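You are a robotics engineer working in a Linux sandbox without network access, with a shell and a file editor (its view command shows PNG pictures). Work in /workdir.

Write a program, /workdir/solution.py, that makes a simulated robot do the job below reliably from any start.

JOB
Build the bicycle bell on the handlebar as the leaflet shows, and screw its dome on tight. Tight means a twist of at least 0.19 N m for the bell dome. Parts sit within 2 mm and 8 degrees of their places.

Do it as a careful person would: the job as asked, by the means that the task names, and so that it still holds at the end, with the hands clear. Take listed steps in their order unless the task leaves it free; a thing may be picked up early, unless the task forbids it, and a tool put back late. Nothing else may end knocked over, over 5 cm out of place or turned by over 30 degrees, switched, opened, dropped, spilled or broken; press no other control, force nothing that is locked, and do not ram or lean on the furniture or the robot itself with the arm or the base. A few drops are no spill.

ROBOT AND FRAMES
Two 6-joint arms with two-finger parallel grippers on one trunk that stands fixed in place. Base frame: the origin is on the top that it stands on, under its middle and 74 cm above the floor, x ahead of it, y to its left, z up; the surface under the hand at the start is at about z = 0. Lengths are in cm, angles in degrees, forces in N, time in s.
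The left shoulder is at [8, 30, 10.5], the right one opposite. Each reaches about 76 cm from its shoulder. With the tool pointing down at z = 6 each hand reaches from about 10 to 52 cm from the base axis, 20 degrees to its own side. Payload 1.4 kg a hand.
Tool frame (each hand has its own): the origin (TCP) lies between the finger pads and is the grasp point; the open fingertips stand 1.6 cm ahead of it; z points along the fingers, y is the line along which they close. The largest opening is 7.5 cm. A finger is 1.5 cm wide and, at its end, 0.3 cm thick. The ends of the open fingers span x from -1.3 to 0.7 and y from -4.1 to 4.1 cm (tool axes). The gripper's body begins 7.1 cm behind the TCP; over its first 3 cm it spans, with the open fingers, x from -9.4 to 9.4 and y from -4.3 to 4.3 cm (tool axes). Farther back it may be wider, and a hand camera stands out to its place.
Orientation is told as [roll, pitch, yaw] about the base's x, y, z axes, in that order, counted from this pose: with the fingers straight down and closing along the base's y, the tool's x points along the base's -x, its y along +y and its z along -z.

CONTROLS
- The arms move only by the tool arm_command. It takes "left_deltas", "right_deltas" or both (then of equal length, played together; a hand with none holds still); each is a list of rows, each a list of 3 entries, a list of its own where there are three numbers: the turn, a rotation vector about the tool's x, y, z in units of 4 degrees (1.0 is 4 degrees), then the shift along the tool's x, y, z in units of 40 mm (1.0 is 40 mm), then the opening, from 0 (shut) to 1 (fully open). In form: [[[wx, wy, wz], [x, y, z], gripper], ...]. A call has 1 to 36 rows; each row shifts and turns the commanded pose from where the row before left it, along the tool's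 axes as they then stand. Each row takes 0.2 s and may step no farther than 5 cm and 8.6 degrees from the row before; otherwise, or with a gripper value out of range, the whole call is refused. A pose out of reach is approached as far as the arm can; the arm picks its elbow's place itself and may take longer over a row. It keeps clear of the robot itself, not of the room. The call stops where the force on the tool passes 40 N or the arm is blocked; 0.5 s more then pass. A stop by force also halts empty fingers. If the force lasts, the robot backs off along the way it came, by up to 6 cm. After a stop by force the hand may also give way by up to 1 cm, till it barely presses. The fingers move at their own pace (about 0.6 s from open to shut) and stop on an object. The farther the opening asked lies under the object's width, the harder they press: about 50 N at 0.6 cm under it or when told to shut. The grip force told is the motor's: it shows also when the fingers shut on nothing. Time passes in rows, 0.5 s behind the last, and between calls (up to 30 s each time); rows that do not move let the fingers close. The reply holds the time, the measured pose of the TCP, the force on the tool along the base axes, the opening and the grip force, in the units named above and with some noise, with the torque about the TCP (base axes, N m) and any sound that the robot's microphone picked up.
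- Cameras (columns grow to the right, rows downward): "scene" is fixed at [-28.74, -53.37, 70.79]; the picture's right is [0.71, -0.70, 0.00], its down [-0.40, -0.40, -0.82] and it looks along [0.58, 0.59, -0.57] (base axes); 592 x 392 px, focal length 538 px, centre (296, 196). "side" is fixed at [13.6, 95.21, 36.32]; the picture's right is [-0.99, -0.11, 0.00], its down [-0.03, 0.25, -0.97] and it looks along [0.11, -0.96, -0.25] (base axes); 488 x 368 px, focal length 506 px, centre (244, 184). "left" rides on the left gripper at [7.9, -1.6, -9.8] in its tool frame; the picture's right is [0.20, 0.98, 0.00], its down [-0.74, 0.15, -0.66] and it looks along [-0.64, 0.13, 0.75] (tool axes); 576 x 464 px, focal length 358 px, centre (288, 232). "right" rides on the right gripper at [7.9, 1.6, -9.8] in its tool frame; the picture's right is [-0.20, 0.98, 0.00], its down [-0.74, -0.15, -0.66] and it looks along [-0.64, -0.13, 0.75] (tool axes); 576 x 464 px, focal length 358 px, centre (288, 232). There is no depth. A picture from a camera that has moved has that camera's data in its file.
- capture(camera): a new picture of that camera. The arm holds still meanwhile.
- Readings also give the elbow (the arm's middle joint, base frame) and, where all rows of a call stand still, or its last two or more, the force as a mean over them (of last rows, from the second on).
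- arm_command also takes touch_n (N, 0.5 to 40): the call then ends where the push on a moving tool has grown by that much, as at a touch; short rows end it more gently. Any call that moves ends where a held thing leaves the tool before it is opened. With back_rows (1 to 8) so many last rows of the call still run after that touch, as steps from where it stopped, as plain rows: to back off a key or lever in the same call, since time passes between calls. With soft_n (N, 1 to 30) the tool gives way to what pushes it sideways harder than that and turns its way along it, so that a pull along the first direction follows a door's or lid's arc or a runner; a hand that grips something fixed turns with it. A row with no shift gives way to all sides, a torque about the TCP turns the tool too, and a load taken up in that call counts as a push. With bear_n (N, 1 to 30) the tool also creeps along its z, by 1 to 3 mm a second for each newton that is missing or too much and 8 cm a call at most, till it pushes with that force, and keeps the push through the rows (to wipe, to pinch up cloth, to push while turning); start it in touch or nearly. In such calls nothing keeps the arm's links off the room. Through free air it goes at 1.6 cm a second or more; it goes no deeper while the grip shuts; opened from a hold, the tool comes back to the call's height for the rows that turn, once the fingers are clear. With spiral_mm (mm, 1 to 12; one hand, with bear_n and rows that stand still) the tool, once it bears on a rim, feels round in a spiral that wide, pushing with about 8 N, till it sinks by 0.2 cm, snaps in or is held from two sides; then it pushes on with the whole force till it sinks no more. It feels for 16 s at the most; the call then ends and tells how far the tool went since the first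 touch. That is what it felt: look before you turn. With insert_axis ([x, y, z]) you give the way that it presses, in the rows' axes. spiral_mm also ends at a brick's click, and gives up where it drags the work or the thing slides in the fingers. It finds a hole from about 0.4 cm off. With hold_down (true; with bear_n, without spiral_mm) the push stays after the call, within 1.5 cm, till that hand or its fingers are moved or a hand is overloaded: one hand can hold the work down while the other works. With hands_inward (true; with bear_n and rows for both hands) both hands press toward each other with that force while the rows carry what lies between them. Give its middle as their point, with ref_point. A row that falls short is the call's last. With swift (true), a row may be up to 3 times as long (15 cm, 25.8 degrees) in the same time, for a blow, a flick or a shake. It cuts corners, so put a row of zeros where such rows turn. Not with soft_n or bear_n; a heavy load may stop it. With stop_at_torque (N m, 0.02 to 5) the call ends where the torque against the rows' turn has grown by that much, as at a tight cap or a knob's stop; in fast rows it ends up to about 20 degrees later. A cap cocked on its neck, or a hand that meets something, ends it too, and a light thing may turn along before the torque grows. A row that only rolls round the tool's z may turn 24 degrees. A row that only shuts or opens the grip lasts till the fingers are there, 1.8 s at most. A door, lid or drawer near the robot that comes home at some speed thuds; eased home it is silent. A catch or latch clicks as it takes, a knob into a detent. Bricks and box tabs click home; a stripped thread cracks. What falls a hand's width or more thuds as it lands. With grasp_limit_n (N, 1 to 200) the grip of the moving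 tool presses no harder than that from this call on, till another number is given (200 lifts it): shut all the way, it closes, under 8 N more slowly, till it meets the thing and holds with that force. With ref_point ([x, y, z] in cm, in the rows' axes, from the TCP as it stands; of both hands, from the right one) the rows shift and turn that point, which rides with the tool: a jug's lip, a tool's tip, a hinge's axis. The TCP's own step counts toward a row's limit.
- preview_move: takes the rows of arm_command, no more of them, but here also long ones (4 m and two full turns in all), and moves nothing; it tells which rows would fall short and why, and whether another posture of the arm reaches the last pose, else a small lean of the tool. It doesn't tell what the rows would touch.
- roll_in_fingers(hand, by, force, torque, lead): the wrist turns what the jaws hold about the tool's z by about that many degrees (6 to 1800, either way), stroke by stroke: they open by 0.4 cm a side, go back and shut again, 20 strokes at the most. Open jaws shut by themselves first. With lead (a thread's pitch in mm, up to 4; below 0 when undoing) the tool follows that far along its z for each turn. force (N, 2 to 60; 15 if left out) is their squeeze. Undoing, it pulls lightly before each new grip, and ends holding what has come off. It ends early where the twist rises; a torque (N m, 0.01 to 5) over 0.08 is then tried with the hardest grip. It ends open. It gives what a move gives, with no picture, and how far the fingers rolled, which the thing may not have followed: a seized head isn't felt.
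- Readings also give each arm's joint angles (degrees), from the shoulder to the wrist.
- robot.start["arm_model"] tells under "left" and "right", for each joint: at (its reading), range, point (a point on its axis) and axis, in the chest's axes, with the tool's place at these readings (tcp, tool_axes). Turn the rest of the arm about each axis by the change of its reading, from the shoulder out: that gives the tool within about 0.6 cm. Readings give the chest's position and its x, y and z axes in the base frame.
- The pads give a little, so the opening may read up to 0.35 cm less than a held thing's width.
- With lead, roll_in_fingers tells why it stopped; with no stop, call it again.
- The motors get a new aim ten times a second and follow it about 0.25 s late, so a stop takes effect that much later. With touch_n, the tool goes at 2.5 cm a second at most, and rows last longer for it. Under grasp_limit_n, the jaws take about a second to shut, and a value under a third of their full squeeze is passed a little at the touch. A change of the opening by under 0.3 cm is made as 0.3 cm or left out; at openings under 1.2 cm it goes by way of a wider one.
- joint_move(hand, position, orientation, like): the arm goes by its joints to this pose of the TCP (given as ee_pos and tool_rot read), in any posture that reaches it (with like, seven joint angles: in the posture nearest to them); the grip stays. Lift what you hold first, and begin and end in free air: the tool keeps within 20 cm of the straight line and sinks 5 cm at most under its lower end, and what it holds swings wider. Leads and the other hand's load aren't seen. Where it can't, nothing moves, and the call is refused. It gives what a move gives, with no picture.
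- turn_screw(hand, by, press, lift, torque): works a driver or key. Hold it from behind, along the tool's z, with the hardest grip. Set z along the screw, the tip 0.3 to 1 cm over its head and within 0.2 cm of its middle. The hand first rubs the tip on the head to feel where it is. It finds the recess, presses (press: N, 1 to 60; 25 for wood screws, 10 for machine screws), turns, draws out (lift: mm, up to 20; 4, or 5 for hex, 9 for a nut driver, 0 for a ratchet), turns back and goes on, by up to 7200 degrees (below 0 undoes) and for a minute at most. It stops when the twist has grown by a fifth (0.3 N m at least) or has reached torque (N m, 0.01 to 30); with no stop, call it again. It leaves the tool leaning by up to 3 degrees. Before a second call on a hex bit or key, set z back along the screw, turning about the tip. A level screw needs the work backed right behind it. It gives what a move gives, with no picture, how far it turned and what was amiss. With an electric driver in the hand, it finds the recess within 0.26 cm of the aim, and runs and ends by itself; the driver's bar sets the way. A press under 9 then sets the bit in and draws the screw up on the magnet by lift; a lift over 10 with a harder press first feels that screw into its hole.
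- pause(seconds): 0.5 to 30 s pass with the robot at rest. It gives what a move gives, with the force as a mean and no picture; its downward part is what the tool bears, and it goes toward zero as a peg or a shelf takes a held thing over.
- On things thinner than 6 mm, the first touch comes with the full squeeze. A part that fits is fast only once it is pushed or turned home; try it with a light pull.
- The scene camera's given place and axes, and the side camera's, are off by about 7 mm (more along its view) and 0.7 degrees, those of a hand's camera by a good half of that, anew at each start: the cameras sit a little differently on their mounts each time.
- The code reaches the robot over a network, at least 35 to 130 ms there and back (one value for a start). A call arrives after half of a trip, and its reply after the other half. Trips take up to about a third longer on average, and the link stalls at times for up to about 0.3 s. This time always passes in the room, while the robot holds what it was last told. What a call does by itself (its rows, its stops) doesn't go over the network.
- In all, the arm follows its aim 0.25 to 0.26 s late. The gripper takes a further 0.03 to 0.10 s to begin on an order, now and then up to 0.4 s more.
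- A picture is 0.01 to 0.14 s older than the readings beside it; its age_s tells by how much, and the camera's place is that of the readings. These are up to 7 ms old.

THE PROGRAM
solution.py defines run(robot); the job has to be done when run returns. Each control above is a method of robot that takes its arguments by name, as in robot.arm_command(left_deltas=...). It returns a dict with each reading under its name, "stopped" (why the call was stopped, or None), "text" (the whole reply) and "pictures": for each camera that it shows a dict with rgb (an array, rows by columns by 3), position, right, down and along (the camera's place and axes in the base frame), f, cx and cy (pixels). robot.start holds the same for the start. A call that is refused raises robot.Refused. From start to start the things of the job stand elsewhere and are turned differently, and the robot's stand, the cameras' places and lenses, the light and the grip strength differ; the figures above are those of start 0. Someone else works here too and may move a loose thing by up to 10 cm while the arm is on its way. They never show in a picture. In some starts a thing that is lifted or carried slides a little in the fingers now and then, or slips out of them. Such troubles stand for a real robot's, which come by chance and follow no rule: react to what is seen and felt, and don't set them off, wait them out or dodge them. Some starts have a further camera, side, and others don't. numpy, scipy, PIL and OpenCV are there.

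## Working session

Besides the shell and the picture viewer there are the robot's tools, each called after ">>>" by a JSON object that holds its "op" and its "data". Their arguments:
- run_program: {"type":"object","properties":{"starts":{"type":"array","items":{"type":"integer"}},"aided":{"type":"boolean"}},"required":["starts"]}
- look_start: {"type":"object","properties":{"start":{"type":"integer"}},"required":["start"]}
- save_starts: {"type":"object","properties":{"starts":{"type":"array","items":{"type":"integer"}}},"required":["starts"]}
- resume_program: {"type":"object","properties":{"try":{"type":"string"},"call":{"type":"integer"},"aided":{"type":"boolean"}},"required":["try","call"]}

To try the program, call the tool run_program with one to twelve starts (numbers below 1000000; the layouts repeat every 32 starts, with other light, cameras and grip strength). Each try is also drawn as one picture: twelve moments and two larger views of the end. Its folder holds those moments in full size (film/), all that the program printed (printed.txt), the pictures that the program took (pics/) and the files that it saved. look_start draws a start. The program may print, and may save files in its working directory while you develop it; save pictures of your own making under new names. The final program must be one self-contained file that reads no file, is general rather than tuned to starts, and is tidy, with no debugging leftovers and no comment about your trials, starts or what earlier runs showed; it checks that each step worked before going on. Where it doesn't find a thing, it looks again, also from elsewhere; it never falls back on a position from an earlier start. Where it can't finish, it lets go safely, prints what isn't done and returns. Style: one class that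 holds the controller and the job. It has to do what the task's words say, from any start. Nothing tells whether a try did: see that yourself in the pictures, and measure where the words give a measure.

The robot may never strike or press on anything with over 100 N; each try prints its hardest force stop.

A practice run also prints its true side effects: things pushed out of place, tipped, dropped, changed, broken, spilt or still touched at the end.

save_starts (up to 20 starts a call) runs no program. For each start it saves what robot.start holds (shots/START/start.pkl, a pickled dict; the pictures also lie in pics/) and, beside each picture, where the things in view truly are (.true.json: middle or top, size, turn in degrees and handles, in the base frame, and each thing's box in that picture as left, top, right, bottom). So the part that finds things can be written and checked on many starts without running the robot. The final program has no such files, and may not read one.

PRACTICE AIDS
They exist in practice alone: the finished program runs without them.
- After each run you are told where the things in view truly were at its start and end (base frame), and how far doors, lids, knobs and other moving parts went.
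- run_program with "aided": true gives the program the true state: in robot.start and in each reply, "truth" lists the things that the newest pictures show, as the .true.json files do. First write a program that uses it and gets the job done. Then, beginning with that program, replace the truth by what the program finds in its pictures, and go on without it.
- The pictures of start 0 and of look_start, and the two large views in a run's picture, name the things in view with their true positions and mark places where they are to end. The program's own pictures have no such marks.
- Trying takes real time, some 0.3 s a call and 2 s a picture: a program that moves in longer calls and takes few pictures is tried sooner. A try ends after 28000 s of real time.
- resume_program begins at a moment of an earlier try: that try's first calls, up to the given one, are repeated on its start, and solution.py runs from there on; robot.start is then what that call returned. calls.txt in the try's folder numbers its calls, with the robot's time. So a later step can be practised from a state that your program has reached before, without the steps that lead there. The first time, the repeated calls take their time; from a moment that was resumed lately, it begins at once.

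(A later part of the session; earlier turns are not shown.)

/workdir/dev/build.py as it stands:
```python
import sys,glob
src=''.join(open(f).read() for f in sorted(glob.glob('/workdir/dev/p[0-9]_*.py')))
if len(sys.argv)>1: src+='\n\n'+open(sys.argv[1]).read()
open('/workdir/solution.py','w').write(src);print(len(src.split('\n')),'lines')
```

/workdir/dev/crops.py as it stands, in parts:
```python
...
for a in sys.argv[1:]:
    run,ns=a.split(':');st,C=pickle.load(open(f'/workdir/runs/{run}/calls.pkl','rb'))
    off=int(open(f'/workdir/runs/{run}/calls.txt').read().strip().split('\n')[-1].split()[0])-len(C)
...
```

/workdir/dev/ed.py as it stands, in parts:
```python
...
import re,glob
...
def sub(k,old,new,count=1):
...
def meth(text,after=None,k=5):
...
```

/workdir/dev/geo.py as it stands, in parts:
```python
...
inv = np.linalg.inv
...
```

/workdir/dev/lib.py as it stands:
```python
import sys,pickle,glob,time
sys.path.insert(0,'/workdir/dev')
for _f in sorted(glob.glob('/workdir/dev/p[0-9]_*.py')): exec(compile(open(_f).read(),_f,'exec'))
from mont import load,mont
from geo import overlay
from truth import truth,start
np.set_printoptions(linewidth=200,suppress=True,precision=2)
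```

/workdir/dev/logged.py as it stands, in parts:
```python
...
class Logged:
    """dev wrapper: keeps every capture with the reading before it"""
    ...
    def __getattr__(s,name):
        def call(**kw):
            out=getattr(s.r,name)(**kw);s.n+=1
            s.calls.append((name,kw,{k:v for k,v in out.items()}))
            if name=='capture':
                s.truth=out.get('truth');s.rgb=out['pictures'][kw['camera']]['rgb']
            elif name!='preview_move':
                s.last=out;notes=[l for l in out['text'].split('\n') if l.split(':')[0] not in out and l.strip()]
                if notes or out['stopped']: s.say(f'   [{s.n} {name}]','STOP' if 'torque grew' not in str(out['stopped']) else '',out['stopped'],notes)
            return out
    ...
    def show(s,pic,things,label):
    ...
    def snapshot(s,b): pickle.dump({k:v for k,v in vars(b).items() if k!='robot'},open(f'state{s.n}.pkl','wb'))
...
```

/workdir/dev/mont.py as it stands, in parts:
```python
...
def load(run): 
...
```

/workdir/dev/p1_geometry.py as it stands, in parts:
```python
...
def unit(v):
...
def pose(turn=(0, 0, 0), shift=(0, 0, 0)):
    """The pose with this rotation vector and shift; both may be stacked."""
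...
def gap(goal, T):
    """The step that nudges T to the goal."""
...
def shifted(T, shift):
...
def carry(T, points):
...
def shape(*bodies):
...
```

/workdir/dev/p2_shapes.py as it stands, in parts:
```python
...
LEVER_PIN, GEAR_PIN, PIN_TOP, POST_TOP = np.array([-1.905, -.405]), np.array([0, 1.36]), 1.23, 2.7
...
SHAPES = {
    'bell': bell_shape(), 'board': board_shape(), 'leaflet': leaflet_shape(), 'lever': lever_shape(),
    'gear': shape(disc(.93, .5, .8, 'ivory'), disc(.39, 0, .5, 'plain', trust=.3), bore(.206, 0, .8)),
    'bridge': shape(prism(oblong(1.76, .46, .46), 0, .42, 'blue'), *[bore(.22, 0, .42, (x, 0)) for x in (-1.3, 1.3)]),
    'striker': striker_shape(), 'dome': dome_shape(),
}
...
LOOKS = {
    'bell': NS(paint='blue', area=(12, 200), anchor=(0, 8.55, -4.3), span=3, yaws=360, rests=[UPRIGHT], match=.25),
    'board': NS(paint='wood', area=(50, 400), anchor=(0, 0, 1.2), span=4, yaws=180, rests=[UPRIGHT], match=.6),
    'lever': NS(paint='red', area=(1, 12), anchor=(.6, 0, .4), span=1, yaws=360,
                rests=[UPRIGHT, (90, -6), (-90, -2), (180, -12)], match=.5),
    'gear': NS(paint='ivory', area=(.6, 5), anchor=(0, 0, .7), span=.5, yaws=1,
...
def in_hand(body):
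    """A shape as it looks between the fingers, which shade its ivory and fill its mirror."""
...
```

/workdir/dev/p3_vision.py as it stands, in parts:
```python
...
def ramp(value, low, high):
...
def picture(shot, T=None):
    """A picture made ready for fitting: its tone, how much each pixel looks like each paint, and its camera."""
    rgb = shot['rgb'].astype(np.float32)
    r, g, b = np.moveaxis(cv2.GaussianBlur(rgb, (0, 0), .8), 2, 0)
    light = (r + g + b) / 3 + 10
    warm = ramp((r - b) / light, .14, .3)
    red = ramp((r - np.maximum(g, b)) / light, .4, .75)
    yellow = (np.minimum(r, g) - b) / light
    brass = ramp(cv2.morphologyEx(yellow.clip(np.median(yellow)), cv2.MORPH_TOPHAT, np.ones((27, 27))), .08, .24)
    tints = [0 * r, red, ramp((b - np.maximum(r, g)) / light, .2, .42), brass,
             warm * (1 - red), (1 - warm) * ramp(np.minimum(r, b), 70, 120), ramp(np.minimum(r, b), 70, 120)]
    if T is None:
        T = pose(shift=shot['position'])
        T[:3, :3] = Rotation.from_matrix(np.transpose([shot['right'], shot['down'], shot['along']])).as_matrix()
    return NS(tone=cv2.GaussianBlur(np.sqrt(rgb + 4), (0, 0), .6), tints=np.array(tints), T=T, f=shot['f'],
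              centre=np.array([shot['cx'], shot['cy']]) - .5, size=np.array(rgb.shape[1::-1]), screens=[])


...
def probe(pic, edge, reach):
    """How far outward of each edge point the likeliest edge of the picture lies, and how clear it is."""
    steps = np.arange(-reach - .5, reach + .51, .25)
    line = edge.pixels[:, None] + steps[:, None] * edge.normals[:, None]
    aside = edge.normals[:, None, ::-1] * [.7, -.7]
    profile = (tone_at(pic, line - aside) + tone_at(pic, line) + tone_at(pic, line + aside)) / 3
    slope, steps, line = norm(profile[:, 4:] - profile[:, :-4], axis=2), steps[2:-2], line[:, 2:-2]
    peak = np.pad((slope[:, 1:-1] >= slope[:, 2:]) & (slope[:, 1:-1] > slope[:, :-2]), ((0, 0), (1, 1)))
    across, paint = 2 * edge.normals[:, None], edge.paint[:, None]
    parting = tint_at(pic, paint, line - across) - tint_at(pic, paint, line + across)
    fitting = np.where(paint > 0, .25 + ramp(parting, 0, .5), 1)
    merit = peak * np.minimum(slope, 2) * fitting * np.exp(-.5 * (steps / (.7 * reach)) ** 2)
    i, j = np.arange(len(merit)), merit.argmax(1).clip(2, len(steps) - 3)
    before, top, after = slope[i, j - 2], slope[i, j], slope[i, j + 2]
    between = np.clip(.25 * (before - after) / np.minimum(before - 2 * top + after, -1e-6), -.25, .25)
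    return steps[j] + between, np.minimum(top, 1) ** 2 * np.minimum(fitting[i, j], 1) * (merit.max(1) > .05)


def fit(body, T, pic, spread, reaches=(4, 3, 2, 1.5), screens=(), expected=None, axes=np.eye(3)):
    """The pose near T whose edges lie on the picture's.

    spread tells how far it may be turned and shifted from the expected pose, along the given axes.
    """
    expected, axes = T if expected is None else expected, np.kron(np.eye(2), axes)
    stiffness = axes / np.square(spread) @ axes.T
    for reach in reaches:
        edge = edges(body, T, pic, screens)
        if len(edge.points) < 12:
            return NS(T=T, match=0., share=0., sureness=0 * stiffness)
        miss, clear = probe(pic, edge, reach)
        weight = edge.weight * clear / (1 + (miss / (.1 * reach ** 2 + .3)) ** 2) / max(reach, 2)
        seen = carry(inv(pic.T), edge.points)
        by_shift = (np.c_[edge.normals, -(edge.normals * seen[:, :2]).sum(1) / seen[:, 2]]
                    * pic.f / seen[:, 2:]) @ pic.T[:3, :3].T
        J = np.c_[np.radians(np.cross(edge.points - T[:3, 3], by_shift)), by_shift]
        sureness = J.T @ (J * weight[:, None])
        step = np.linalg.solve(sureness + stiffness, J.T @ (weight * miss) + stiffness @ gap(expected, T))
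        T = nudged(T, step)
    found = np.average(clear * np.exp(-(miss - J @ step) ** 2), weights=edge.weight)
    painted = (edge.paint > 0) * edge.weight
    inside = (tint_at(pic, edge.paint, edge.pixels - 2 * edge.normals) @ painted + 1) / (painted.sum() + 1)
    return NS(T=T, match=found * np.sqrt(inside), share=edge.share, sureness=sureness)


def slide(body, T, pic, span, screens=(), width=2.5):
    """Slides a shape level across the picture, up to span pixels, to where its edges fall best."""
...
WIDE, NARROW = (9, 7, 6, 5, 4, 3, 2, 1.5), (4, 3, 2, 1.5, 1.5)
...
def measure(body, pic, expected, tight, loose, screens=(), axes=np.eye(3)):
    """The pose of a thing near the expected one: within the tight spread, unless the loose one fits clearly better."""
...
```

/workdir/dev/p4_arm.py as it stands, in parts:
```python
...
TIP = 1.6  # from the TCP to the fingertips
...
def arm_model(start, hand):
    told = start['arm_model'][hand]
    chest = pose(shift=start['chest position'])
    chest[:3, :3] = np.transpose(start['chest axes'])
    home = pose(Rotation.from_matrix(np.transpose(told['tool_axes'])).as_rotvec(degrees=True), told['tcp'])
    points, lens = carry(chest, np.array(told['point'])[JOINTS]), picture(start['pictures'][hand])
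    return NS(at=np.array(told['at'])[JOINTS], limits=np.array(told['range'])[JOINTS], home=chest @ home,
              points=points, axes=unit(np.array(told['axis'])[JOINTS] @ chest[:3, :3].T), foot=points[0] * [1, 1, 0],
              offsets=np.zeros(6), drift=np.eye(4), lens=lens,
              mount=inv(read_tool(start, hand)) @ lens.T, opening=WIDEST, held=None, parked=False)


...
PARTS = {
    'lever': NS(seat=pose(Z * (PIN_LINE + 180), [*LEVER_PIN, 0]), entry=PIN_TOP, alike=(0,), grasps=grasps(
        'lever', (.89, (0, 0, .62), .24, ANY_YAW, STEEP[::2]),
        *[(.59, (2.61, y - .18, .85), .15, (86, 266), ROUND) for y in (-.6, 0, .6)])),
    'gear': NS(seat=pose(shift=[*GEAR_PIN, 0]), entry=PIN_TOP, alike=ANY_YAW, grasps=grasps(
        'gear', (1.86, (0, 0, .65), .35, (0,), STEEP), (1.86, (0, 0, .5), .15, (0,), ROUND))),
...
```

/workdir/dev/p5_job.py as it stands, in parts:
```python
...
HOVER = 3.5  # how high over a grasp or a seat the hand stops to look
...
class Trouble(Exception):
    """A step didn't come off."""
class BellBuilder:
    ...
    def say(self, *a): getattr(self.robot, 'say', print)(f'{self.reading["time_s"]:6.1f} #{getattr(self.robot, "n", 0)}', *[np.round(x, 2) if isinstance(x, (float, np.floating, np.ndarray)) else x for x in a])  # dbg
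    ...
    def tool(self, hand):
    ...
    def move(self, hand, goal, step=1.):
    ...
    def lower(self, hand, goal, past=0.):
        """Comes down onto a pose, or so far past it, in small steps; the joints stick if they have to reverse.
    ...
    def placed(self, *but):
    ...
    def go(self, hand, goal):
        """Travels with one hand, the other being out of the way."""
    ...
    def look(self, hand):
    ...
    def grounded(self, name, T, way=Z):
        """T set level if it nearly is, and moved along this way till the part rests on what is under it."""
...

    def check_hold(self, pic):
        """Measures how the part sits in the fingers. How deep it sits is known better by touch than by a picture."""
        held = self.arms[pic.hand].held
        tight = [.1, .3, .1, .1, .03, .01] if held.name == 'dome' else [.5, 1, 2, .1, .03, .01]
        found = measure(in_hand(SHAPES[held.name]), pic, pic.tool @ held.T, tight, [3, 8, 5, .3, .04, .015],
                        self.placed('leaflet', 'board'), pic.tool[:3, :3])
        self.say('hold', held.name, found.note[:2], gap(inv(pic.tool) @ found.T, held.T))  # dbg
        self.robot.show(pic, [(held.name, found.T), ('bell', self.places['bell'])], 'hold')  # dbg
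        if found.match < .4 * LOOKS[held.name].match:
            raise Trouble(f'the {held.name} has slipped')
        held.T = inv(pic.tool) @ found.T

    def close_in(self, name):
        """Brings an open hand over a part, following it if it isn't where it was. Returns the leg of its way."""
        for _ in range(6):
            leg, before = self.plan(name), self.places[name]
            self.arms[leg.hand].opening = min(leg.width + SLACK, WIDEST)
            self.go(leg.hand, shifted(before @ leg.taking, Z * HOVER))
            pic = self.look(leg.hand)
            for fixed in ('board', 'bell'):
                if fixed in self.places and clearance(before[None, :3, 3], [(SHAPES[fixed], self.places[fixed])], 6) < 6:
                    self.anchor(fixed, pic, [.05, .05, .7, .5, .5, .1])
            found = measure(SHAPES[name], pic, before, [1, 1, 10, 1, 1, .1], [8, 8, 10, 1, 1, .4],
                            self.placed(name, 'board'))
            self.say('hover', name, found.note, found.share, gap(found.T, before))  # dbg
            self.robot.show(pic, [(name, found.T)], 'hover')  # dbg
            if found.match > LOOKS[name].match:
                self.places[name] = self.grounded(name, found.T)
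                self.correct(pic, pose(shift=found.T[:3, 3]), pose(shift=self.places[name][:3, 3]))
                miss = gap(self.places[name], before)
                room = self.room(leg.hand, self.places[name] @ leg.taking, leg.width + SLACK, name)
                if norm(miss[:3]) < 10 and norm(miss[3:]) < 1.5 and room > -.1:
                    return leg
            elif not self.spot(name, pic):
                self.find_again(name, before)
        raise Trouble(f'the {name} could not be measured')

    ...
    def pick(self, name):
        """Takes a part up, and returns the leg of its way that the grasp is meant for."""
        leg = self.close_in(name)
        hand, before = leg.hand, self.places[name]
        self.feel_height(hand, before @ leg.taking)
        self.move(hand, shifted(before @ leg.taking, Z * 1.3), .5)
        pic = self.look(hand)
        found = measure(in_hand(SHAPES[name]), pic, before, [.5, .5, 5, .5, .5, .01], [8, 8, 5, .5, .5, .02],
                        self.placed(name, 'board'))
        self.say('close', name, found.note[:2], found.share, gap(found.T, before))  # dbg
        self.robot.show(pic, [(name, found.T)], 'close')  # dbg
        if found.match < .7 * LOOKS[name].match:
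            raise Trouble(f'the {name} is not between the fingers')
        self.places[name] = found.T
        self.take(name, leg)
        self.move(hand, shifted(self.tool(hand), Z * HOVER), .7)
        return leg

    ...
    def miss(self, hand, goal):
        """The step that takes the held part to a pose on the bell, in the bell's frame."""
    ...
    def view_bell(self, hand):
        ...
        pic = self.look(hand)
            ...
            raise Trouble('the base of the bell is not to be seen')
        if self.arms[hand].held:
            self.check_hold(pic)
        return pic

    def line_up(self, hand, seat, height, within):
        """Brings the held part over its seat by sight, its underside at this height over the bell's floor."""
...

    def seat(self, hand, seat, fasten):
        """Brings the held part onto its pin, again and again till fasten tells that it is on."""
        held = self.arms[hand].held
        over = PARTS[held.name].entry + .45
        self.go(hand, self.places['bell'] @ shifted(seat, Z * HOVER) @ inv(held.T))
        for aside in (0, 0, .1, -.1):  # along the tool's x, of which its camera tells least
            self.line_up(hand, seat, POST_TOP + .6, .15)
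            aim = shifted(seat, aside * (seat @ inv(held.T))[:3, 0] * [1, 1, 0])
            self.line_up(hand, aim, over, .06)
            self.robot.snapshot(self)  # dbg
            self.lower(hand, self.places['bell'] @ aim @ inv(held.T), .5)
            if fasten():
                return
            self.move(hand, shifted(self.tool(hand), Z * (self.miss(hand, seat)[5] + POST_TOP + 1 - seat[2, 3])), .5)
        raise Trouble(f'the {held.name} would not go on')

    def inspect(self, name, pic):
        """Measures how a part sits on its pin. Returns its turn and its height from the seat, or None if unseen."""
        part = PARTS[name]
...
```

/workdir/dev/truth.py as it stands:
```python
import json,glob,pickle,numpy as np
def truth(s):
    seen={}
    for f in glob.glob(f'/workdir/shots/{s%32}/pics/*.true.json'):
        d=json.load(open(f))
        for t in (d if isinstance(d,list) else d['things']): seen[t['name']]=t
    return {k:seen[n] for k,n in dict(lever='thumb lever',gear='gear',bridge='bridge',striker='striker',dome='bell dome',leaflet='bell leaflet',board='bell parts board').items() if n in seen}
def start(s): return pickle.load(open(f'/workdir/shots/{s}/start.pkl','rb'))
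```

```bash
cd /workdir/dev; cat > /tmp/e.py <<'E'
from ed import *
sub(3,"""    return NS(tone=cv2.GaussianBlur(np.sqrt(rgb + 4), (0, 0), .6), tints=np.array(tints), T=T, f=shot['f'],
              centre=np.array([shot['cx'], shot['cy']]) - .5, size=np.array(rgb.shape[1::-1]), screens=[])""",
"""    return NS(tone=cv2.GaussianBlur(np.sqrt(rgb + 4), (0, 0), .6), tints=np.array(tints), T=T, f=shot['f'],
              glare=ramp(light, 190, 230), centre=np.array([shot['cx'], shot['cy']]) - .5,
              size=np.array(rgb.shape[1::-1]), screens=[])""")
meth('''
def tint_at(pic, paint, pixels, glare=0.):
    """How much these pixels look like a paint; glare, which may hide any paint, counts for this much."""
    column, row = np.moveaxis(np.clip(np.rint(pixels).astype(int), 0, pic.size - 1), -1, 0)
    return np.maximum(pic.tints[paint, row, column], glare * pic.glare[row, column])
''',k=3)
sub(3,"parting = tint_at(pic, paint, line - across) -","parting = tint_at(pic, paint, line - across, .4) -")
sub(3,"inside = (tint_at(pic, edge.paint, edge.pixels - 2 * edge.normals) @ painted + 1)","inside = (tint_at(pic, edge.paint, edge.pixels - 2 * edge.normals, .7) @ painted + 1)")
E
PYTHONPATH=. python /tmp/e.py
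cat > h1.py <<'E'
# free-depth scatter of holds in logged runs
from lib import *
import os
def replay(run):
    st,C=pickle.load(open(f'/workdir/runs/{run}/calls.pkl','rb'))
    return st,C
def builder(run,n):
    b=object.__new__(BellBuilder);vars(b).update(pickle.load(open(f'/workdir/runs/{run}/state{n}.pkl','rb')));return b
def states(run): return sorted(int(f.split('state')[-1][:-4]) for f in glob.glob(f'/workdir/runs/{run}/state*.pkl'))
def pic_at(b,C,n):
    _,kw,o=C[n-1];h=kw['camera'];k=n-1
    while C[k][0] in('capture','preview_move'): k-=1
    b.reading=C[k][2];b.robot=NS(capture=lambda camera:o,show=lambda *a:None,say=lambda *a:None);p=b.look(h);p.rgb=o['pictures'][h]['rgb'];return p
E
cat > h2.py <<'E'
from h1 import *
import re
for run in sys.argv[1:]:
    st,C=replay(run);L=[l.split() for l in open(f'/workdir/runs/{run}/log.txt')]
    groups=[];cur=[]
    for l in L:
        if l[2]=='grip': cur=[];groups.append(cur)
        if l[2]=='hold': cur.append(int(l[1][1:]))
    for g in groups:
        ss=[s for s in states(run) if g and g[0]<=s<=g[-1]]
        if not ss: continue
        b=builder(run,ss[0]);hand=b.active;held=b.arms[hand].held
        if not held: continue
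        out=[]
        for n in g:
            p=pic_at(b,C,n)
            f=fit(in_hand(SHAPES[held.name]),p.tool@held.T,p,[3,8,5,1,.3,1],(5,4,3,2,1.5,1.5,1.5),[],None,p.tool[:3,:3])
            out.append(np.r_[gap(inv(p.tool)@f.T,held.T)[3:],f.match])
        print(run[-2:],held.name,'dz',np.array(out)[:,2],'dy',np.array(out)[:,1].mean().round(2))
E
python h2.py 028_start66 028_start69 027_start65 027_start70
```

```text
66 lever dz [0.36 0.36 0.27 0.42] dy -0.01
66 gear dz [-0.21 -0.25 -0.25 -0.29 -0.33 -0.23] dy -0.04
66 bridge dz [0.31 0.41 0.33 0.41 0.31 0.42 0.17] dy -0.02
66 striker dz [ 0.   -0.02 -0.06 -0.03  0.01 -0.05 -0.05 -0.12] dy 0.01
66 dome dz [0.16 0.12 0.07] dy -0.01
69 lever dz [0.36 0.37 0.36 0.48 0.43 0.4  0.34 0.39 0.33 0.3  0.29] dy 0.03
69 gear dz [-0.21 -0.27 -0.1   0.01  0.01 -0.14] dy 0.02
69 bridge dz [0.24 0.24 0.17 0.18 0.14 0.17 0.18 0.19 0.15 0.27 0.2  0.19 0.24 0.17 0.18 0.18 0.16 0.18 0.18 0.19] dy -0.04
69 striker dz [ 0.03 -0.01 -0.08  0.01 -0.03 -0.   -0.03 -0.06] dy 0.01
69 dome dz [0.06 0.08 0.1  0.11 0.09 0.1 ] dy -0.01
65 lever dz [-0.22 -0.22 -0.23 -0.16 -0.18 -0.21 -0.15] dy -0.0
65 gear dz [ 0.08 -0.27 -0.06 -0.04 -0.15  0.02 -0.14 -0.12 -0.26 -0.05  0.12 -0.13 -0.36 -0.25 -0.21 -0.28  0.08 -0.12 -0.02 -0.27 -0.15 -0.13 -0.14  0.93] dy -0.01
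65 gear dz [-0.13 -0.19 -0.03 -0.01 -0.08] dy -0.0
65 bridge dz [0.22 0.13 0.11 0.11 0.14] dy 0.02
65 striker dz [ 0.02  0.03  0.01 -0.    0.01  0.02 -0.   -0.04] dy -0.0
65 dome dz [ 0.   -0.01 -0.01  0.    0.01] dy 0.0
70 lever dz [-0.03  0.03  0.02  0.01  0.  ] dy -0.0
70 gear dz [ 0.33  0.22  0.28  0.03  0.1   0.23  0.41  0.22  0.35  0.2   0.17  0.6   0.49  0.47  0.    0.36  0.11  0.43  0.46  0.18  0.31 -0.1  -0.01  0.15] dy -0.03
70 gear dz [-0.21  0.21 -0.01] dy 0.02
70 bridge dz [ 0.05 -0.36  0.06  0.07] dy -0.01
70 striker dz [0.01 0.03 0.05 0.02 0.04 0.05 0.02] dy -0.0
70 dome dz [ 0.01  0.03  0.01  0.    0.    0.01 -0.01  0.01] dy 0.0
```

```bash
cd /workdir; python -c "
import json;d=json.load(open('shots/3/pics/'+[f for f in __import__('os').listdir('shots/3/pics') if 'scene.true' in f][0]));print(json.dumps(d)[:1500])"
```

```text
{"time_s": 0.0, "things": [{"name": "thumb lever", "centre": [18.2, -17.4, 0.7], "size": [4.2, 4.7, 1.4], "yaw": 84.0, "tilt": 0, "foot_top_z": [0.0, 1.4], "box": [333, 270, 359, 284]}, {"name": "gear", "centre": [36.0, 10.5, 2.0], "size": [1.9, 1.9, 0.8], "yaw": -96.0, "tilt": 0, "foot_top_z": [1.6, 2.4], "box": [168, 276, 179, 284]}, {"name": "bridge", "centre": [29.4, 3.7, 2.2], "size": [3.5, 0.9, 0.5], "yaw": -96.0, "tilt": 0, "foot_top_z": [2.0, 2.5], "box": [213, 280, 231, 290]}, {"name": "striker", "centre": [20.2, 17.5, 0.7], "size": [4.3, 1.2, 1.4], "yaw": 23.0, "tilt": 0, "foot_top_z": [0.0, 1.4], "box": [167, 349, 189, 365]}, {"name": "bell dome", "centre": [37.1, -30.0, 1.3], "size": [5.8, 5.7, 2.6], "yaw": -34.0, "tilt": 0, "foot_top_z": [0.0, 2.6], "box": [320, 198, 343, 213]}, {"name": "bell leaflet", "centre": [55.7, 8.5, 13.3], "size": [42.0, 19.3, 26.5], "yaw": -77.0, "tilt": 0, "foot_top_z": [0.0, 26.5], "box":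 [34, 84, 242, 296]}, {"name": "bell parts board", "centre": [32.6, 6.8, 1.1], "size": [15.0, 12.4, 2.1], "yaw": -96.0, "tilt": 0, "foot_top_z": [0.0, 2.1], "box": [151, 255, 250, 327]}]}
```

```bash
cd /workdir/dev; tail -22 ../runs/028_start66/log.txt | cut -c1-170; tail -22 ../runs/028_start69/log.txt | cut -c1-170
```

```text
 328.2 #271 anchor bell 0.47 0.55 [ 0.41  0.33  0.11 -0.06  0.18 -0.06]
 328.2 #271 hold dome [0.62 0.64] [0.02 0.03 0.   0.06 0.01 0.02]
 328.2 #271 line up 3.3 [ 0.5   0.3   0.05 -0.08  0.22  0.17]
 329.3 #273 anchor bell 0.43 0.56 [ 0.04 -0.36 -0.24 -0.06 -0.04 -0.01]
 329.3 #273 hold dome [0.63 0.68] [ 0.02  0.08 -0.   -0.    0.    0.02]
 329.3 #273 line up 3.3 [ 0.23 -0.   -0.39 -0.1   0.04  0.03]
 333.3 #278 anchor bell 0.39 0.51 [-0.39 -0.57 -0.09 -0.01  0.01 -0.  ]
 333.3 #278 hold dome [0.66 0.66] [ 0.01  0.03 -0.    0.    0.    0.01]
 333.3 #278 line up 1.7 [-0.27 -0.59 -0.18  0.    0.05  0.11]
 338.6 #284 lower bears [ 0.02  0.39 -0.01 -0.06 -0.02 -0.13] [ 0.07  0.03  0.02 -0.7   1.7   4.4 ]
 343.7 #287 start [-0.06  0.03  0.08] [-1.7, -0.5, 5.7] [0.05, -0.09, 0.03]
 351.3 #297 fast 10 0.13 -5.5
 366.4 #303 stroke 336 [-1.2, -1.0, -0.6] [0.06, -0.2, 0.03]
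 384.8 #308 stroke 574 [-0.8, 0.9, 0.0] [-0.09, 0.0, 0.06]
 402.8 #313 stroke 812 [0.9, 1.4, 0.7] [-0.11, 0.14, 0.07]
 420.7 #318 stroke 1050 [1.1, 1.6, 0.6] [-0.07, 0.0, 0.05]
 438.9 #323 stroke 1288 [1.6, 1.0, -0.1] [-0.09, 0.07, 0.08]
   [328 arm_command]  stopped in row 21 (right hand): the torque grew by the amount asked; the commanded pose is now the measured one []
 454.4 #328 stroke 1428 [-0.7, -0.8, -0.4] [0.01, -0.02, -0.15]
 488.4 #351 twists [0.   0.18 0.22 0.19 0.23 0.09 0.13 0.14 0.22 0.26 0.23 0.29 0.28 0.31 0.33 0.31 0.3  0.29 0.46 0.5 ]
 490.9 #354 anchor bell 0.41 0.32 [ 0.34  0.55  0.15  0.05 -0.11  0.09]
 490.9 #354 inspect lever 0.79 0.33 [ 0.96 -1.96  0.17  0.01  0.01 -0.07]
 505.3 #464 hold dome [0.6  0.63] [-0.01 -0.14  0.   -0.01 -0.    0.01]
 505.3 #464 line up 1.7 [-0.23 -0.06  0.17  0.01  0.08  0.1 ]
 509.1 #469 anchor bell 0.42 0.52 [-0.01 -0.09 -0.23  0.12  0.01  0.  ]
 509.1 #469 hold dome [0.63 0.59] [-0.01 -0.06  0.   -0.    0.    0.01]
 509.1 #469 line up 1.7 [-0.09 -0.03 -0.27  0.1  -0.14 -0.01]
 513.1 #474 anchor bell 0.33 0.49 [ 0.24 -0.35 -0.2  -0.08 -0.02 -0.03]
 513.1 #474 hold dome [0.63 0.59] [-0.01 -0.1   0.   -0.01 -0.    0.01]
 513.1 #474 line up 1.7 [ 0.31 -0.54 -0.28 -0.05  0.01  0.01]
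 519.4 #481 lower bears [-0.5   0.34 -0.08 -0.01 -0.05 -0.17] [ 0.02 -0.    0.02  3.2   3.4   8.4 ]
 524.7 #484 start [-0.03 -0.02 -0.06] [-2.0, 0.1, 7.4] [-0.12, -0.35, 0.02]
 530.4 #491 fast 7 0.12 -5.2
 547.1 #498 stroke 336 [-0.2, 0.2, -1.4] [0.0, -0.31, 0.06]
 565.8 #503 stroke 574 [2.0, 2.0, 2.3] [-0.14, 0.06, 0.05]
 588.6 #509 stroke 812 [0.0, 1.4, -0.2] [0.09, -0.25, 0.04]
 609.6 #514 stroke 1050 [0.4, -0.5, -0.5] [-0.17, 0.11, 0.02]
 628.7 #519 stroke 1288 [1.2, -0.5, 1.1] [0.03, -0.02, 0.06]
   [524 arm_command]  stopped in row 25 (right hand): the torque grew by the amount asked; the commanded pose is now the measured one []
 645.6 #524 stroke 1449 [-1.7, 0.6, -0.1] [-0.16, 0.02, -0.25]
 671.0 #540 twists [0.   0.18 0.2  0.25 0.26 0.27 0.32 0.35 0.3  0.3  0.35 0.5 ]
 673.9 #543 anchor bell 0.4 0.36 [-0.26  0.2   0.15  0.09 -0.07  0.07]
 673.9 #543 inspect lever 0.79 0.25 [ 0.78 -1.87 -0.89  0.    0.01 -0.05]
 673.9 #543 tight route [-0.69 -0.69 -0.69 -0.69 -0.91 -3.08]
```

```bash
cd /workdir/dev; cp p5_job.py /tmp/p5_before.py; cat > /tmp/e.py <<'E'
from ed import *
meth('''
    def check_hold(self, pic):
        """Measures how the part sits in the fingers, and tells whether that is still about as it was.

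        How deep it sits is known better by touch than by a picture.
        """
        held, axes = self.arms[pic.hand].held, pic.tool[:3, :3]
        body, before, screens = in_hand(SHAPES[held.name]), pic.tool @ held.T, self.placed('leaflet', 'board')
        tight = [.1, .3, .1, .1, .03, .01] if held.name == 'dome' else [.5, 1, 2, .1, .03, .01]
        found = measure(body, pic, before, tight, [3, 8, 5, .3, .04, .015], screens, axes)
        self.say('hold', held.name, found.note[:2], gap(inv(pic.tool) @ found.T, held.T), self.robot.true(held.name, found.T, pic))  # dbg
        if found.match < .8 * LOOKS[held.name].match:
            tip = carry(pic.tool, Z * TIP)
            starts = [pose(axis * turn, tip) @ shifted(before, -tip)
                      for axis in (axes[:, 1], before[:3, 2]) for turn in range(-48, 49, 12)]
            moved = max((fit(body, slide(body, T, pic, 20, screens)[1], pic, [3, 10, 10, .5, .05, .3], WIDE[2:],
                             screens, T, axes) for T in starts), key=lambda found: found.match)
            self.say('moved?', moved.match, gap(inv(pic.tool) @ moved.T, held.T))  # dbg
            found = moved if moved.match > found.match + .12 else found
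        self.robot.show(pic, [(held.name, found.T), ('bell', self.places['bell'])], 'hold')  # dbg
        held.T, change = inv(pic.tool) @ found.T, gap(found.T, before)
        return found.match > .4 * LOOKS[held.name].match and norm(change[:3]) < 10 and norm(change[3:]) < .45
''')
sub(5,"""        if self.arms[hand].held:
            self.check_hold(pic)
        return pic""","""        if self.arms[hand].held and not self.check_hold(pic):
            raise Trouble(f'the {self.arms[hand].held.name} has moved in the fingers')
        return pic""")
sub(5,"""            if found.match > LOOKS[name].match:
                self.places[name] = self.grounded(name, found.T)""","""            if found.match > .8 * LOOKS[name].match:
                self.places[name] = self.grounded(name, found.T)""")
meth('''
    def seat(self, hand, seat, fasten):
        """Brings the held part onto its pin, again and again till fasten tells that it is on."""
        held, bell = self.arms[hand].held, self.places['bell']
        over, wide = PARTS[held.name].entry + .45, shifted(seat, .4 * unit(seat[:3, 3] * [1, 1, 0]))
        self.go(hand, bell @ shifted(wide, Z * HOVER) @ inv(held.T))
        for aside in (0, 0, .1, -.1):  # along the tool's x, of which its camera tells least
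            self.line_up(hand, wide, POST_TOP + .6, .2)
            self.move(hand, bell @ shifted(wide, Z * (over + .15 - seat[2, 3])) @ inv(held.T), .5)
            aim = shifted(seat, aside * (seat @ inv(held.T))[:3, 0] * [1, 1, 0])
            self.line_up(hand, aim, over, .06)
            self.robot.snapshot(self)  # dbg
            self.lower(hand, bell @ aim @ inv(held.T), .5)
            if fasten():
                return
            self.move(hand, shifted(self.tool(hand), Z * (self.miss(hand, seat)[5] + POST_TOP + 1 - seat[2, 3])), .5)
        raise Trouble(f'the {held.name} would not go on')
''')
sub(5,"self.robot.show(pic, [(name, found.T)], 'close')  # dbg","self.robot.show(pic, [(name, found.T)], 'close'); self.say('true', self.robot.true(name, found.T, pic))  # dbg")
E
PYTHONPATH=. python /tmp/e.py
cat >> logged.py <<'E'
def _true(s,name,T,pic):
    """aided: (true middle - estimated middle) and the free-depth fit's change of height"""
    G=s.G
    if not s.truth: return ''
    t=[t for t in s.truth if t['name']==dict(lever='thumb lever',dome='bell dome').get(name,name)]
    if not t: return 'unseen'
    t=t[0];c=G['carry'](T,G['SHAPES'][name].corners)
    f=G['fit'](G['in_hand'](G['SHAPES'][name]),T,pic,[3,8,5,1,.3,1],(5,4,3,2,1.5,1.5,1.5),[],None,pic.tool[:3,:3])
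    return f"TRUE dz {(np.mean(t['foot_top_z'])+t['centre'][2])/2-(c[:,2].min()+c[:,2].max())/2:.2f} free {f.T[2,3]-T[2,3]:.2f} tilt {t['tilt']}"
Logged.true=_true
E
python build.py
```

```text
1401 lines
```

>>> {"op": "run_program", "data": {"starts": [67,68,72,74], "aided": true}}

```text
start 67: the program crashed; ended at 970 s after 586 calls; force stops 0; side effects: none; picture: runs/029_start67/film.png
truly, at the start (base frame, cm): thumb lever middle [18.2, -17.4, 0.7], turned 84.0 degrees; gear middle [36.0, 10.5, 2.0], turned -96.0 degrees; bridge middle [29.4, 3.7, 2.2], turned -96.0 degrees; striker middle [20.2, 17.5, 0.7], turned 23.0 degrees; bell dome middle [37.1, -30.0, 1.3], turned -34.0 degrees; bell leaflet middle [55.6, 8.4, 13.3], turned -78.0 degrees; bell parts board middle [32.6, 6.8, 1.1], turned -96.0 degrees
truly, at the end (base frame, cm): thumb lever middle [28.1, -16.8, 7.9], turned -88.0 degrees; striker middle [30.5, -16.0, 8.4], turned -90.0 degrees; bell dome middle [17.7, -7.2, 1.3], turned 25.0 degrees; bell parts board middle [32.6, 6.8, 1.1], turned -96.0 degrees; bell leaflet middle [55.6, 8.4, 13.3], turned -78.0 degrees
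  91.7 #47 TROUBLE the lever has moved in the fingers
   [305 arm_command] STOP stopped in row 7 (right hand): the held thing left the tool; the commanded pose is now the measured one []
 379.9 #305 TROUBLE the right arm was stopped: stopped in row 7 (right hand): the held thing left the tool; the commanded pose is now the measured one
 488.4 #349 TROUBLE the dome could not be measured
 597.3 #401 TROUBLE the dome could not be measured
 630.0 #427 TROUBLE the base of the bell is not to be seen
 713.5 #470 TROUBLE the dome could not be measured
 776.7 #498 TROUBLE the dome could not be measured
 845.5 #532 TROUBLE the dome could not be measured
 968.1 #584 TROUBLE the dome could not be measured
Traceback (most recent call last):
  File "solution.py", line 1399, in run
    BellBuilder(robot).build()  # dedent
    ~~~~~~~~~~~~~~~~~~~~~~~~^^
  File "solution.py", line 1387, in build
    self.install(name)
    ~~~~~~~~~~~~^^^^^^
  File "solution.py", line 1381, in install
    raise Trouble(f'the {name} could not be put on')
<run_path>.Trouble: the dome could not be put on

start 68: the program ran to its end; ended at 876 s after 730 calls; force stops 0; side effects: none; picture: runs/029_start68/film.png
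truly, at the start (base frame, cm): thumb lever middle [24.2, -5.1, 0.7], turned -171.0 degrees; gear middle [26.5, 19.7, 2.0], turned -118.0 degrees; bridge middle [17.9, 15.7, 2.2], turned -118.0 degrees; striker middle [37.5, 27.3, 0.7], turned 148.0 degrees; bell dome middle [38.5, -32.0, 1.3], turned -78.0 degrees; bell leaflet middle [57.3, 19.1, 13.3], turned -102.0 degrees; bell parts board middle [22.0, 17.5, 1.1], turned -118.0 degrees
truly, at the end (base frame, cm): thumb lever middle [28.1, -6.8, 7.9], turned -89.0 degrees; gear middle [30.5, -4.7, 7.6], turned 75.0 degrees; bridge middle [29.5, -5.5, 8.3], turned -138.0 degrees; striker middle [30.5, -6.0, 8.4], turned 90.0 degrees; bell dome middle [30.5, -6.0, 9.1], turned -6.0 degrees; bell parts board middle [22.0, 17.6, 1.1], turned -118.0 degrees; bell leaflet middle [57.3, 19.1, 13.3], turned -102.0 degrees
  91.8 #51 TROUBLE the lever has moved in the fingers
 323.2 #281 TROUBLE the fingers missed the bridge
 361.0 #311 TROUBLE the fingers missed the bridge
 493.4 #438 TROUBLE the bridge could not be lined up

start 72: the program crashed; ended at 436 s after 382 calls; force stops 0; side effects: none; picture: runs/029_start72/film.png
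truly, at the start (base frame, cm): thumb lever middle [24.2, -12.8, 0.7], turned -52.0 degrees; gear middle [26.6, 25.2, 2.0], turned -83.0 degrees; bridge middle [21.7, 17.1, 2.2], turned -83.0 degrees; striker middle [29.4, 8.2, 0.7], turned -11.0 degrees; bell dome middle [15.4, -17.8, 1.3], turned 44.0 degrees; bell leaflet middle [57.6, 22.7, 13.3], turned -101.0 degrees; bell parts board middle [24.1, 20.9, 1.1], turned -83.0 degrees
truly, at the end (base frame, cm): thumb lever middle [28.1, -6.8, 7.9], turned -91.0 degrees; gear middle [17.6, 2.1, 0.4], turned 101.0 degrees; bridge middle [21.7, 17.1, 2.2], turned -83.0 degrees; striker middle [29.4, 8.2, 0.7], turned -11.0 degrees; bell dome middle [15.4, -17.8, 1.3], turned 44.0 degrees; bell parts board middle [24.0, 20.9, 1.1], turned -83.0 degrees; bell leaflet middle [57.6, 22.7, 13.3], turned -101.0 degrees
  76.7 #49 TROUBLE the lever has moved in the fingers
   [140 arm_command] STOP stopped in row 28 (left hand): the held thing left the tool; the commanded pose is now the measured one []
 188.4 #140 TROUBLE the left arm was stopped: stopped in row 28 (left hand): the held thing left the tool; the commanded pose is now the measured one
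 197.4 #144 TROUBLE no way to take hold of the gear
 242.5 #167 TROUBLE the fingers missed the gear
 339.3 #280 TROUBLE the gear would not go on
 367.6 #310 TROUBLE the fingers missed the gear
 390.3 #334 TROUBLE the fingers missed the gear
 411.9 #357 TROUBLE the fingers missed the gear
 433.8 #380 TROUBLE the fingers missed the gear
Traceback (most recent call last):
  File "solution.py", line 1399, in run
    BellBuilder(robot).build()  # dedent
    ~~~~~~~~~~~~~~~~~~~~~~~~^^
  File "solution.py", line 1387, in build
    self.install(name)
    ~~~~~~~~~~~~^^^^^^
  File "solution.py", line 1381, in install
    raise Trouble(f'the {name} could not be put on')
<run_path>.Trouble: the gear could not be put on

start 74: the program ran to its end; ended at 679 s after 562 calls; force stops 0; side effects: none; picture: runs/029_start74/film.png
truly, at the start (base frame, cm): thumb lever middle [10.0, 16.2, 0.7], turned -137.0 degrees; gear middle [25.3, 21.1, 2.0], turned -79.0 degrees; bridge middle [21.1, 12.6, 2.2], turned -79.0 degrees; striker middle [29.9, 27.8, 0.7], turned -166.0 degrees; bell dome middle [35.4, -16.0, 1.3], turned -92.0 degrees; bell leaflet middle [47.4, 24.2, 13.3], turned -89.0 degrees; bell parts board middle [23.2, 16.6, 1.1], turned -79.0 degrees
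truly, at the end (base frame, cm): thumb lever middle [18.1, -6.8, 7.9], turned -89.0 degrees; gear middle [20.5, -4.7, 7.6], turned -143.0 degrees; bridge middle [19.5, -5.5, 8.3], turned -137.0 degrees; striker middle [20.5, -6.0, 8.4], turned -90.0 degrees; bell dome middle [20.5, -6.0, 9.1], turned -36.0 degrees; bell parts board middle [23.2, 16.6, 1.1], turned -79.0 degrees; bell leaflet middle [47.4, 24.2, 13.3], turned -89.0 degrees
 320.0 #317 TROUBLE the bridge could not be lined up
   [452 arm_command] STOP stopped in row 5 (right hand): the held thing left the tool; the commanded pose is now the measured one []
 470.6 #452 TROUBLE the right arm was stopped: stopped in row 5 (right hand): the held thing left the tool; the commanded pose is now the measured one
```

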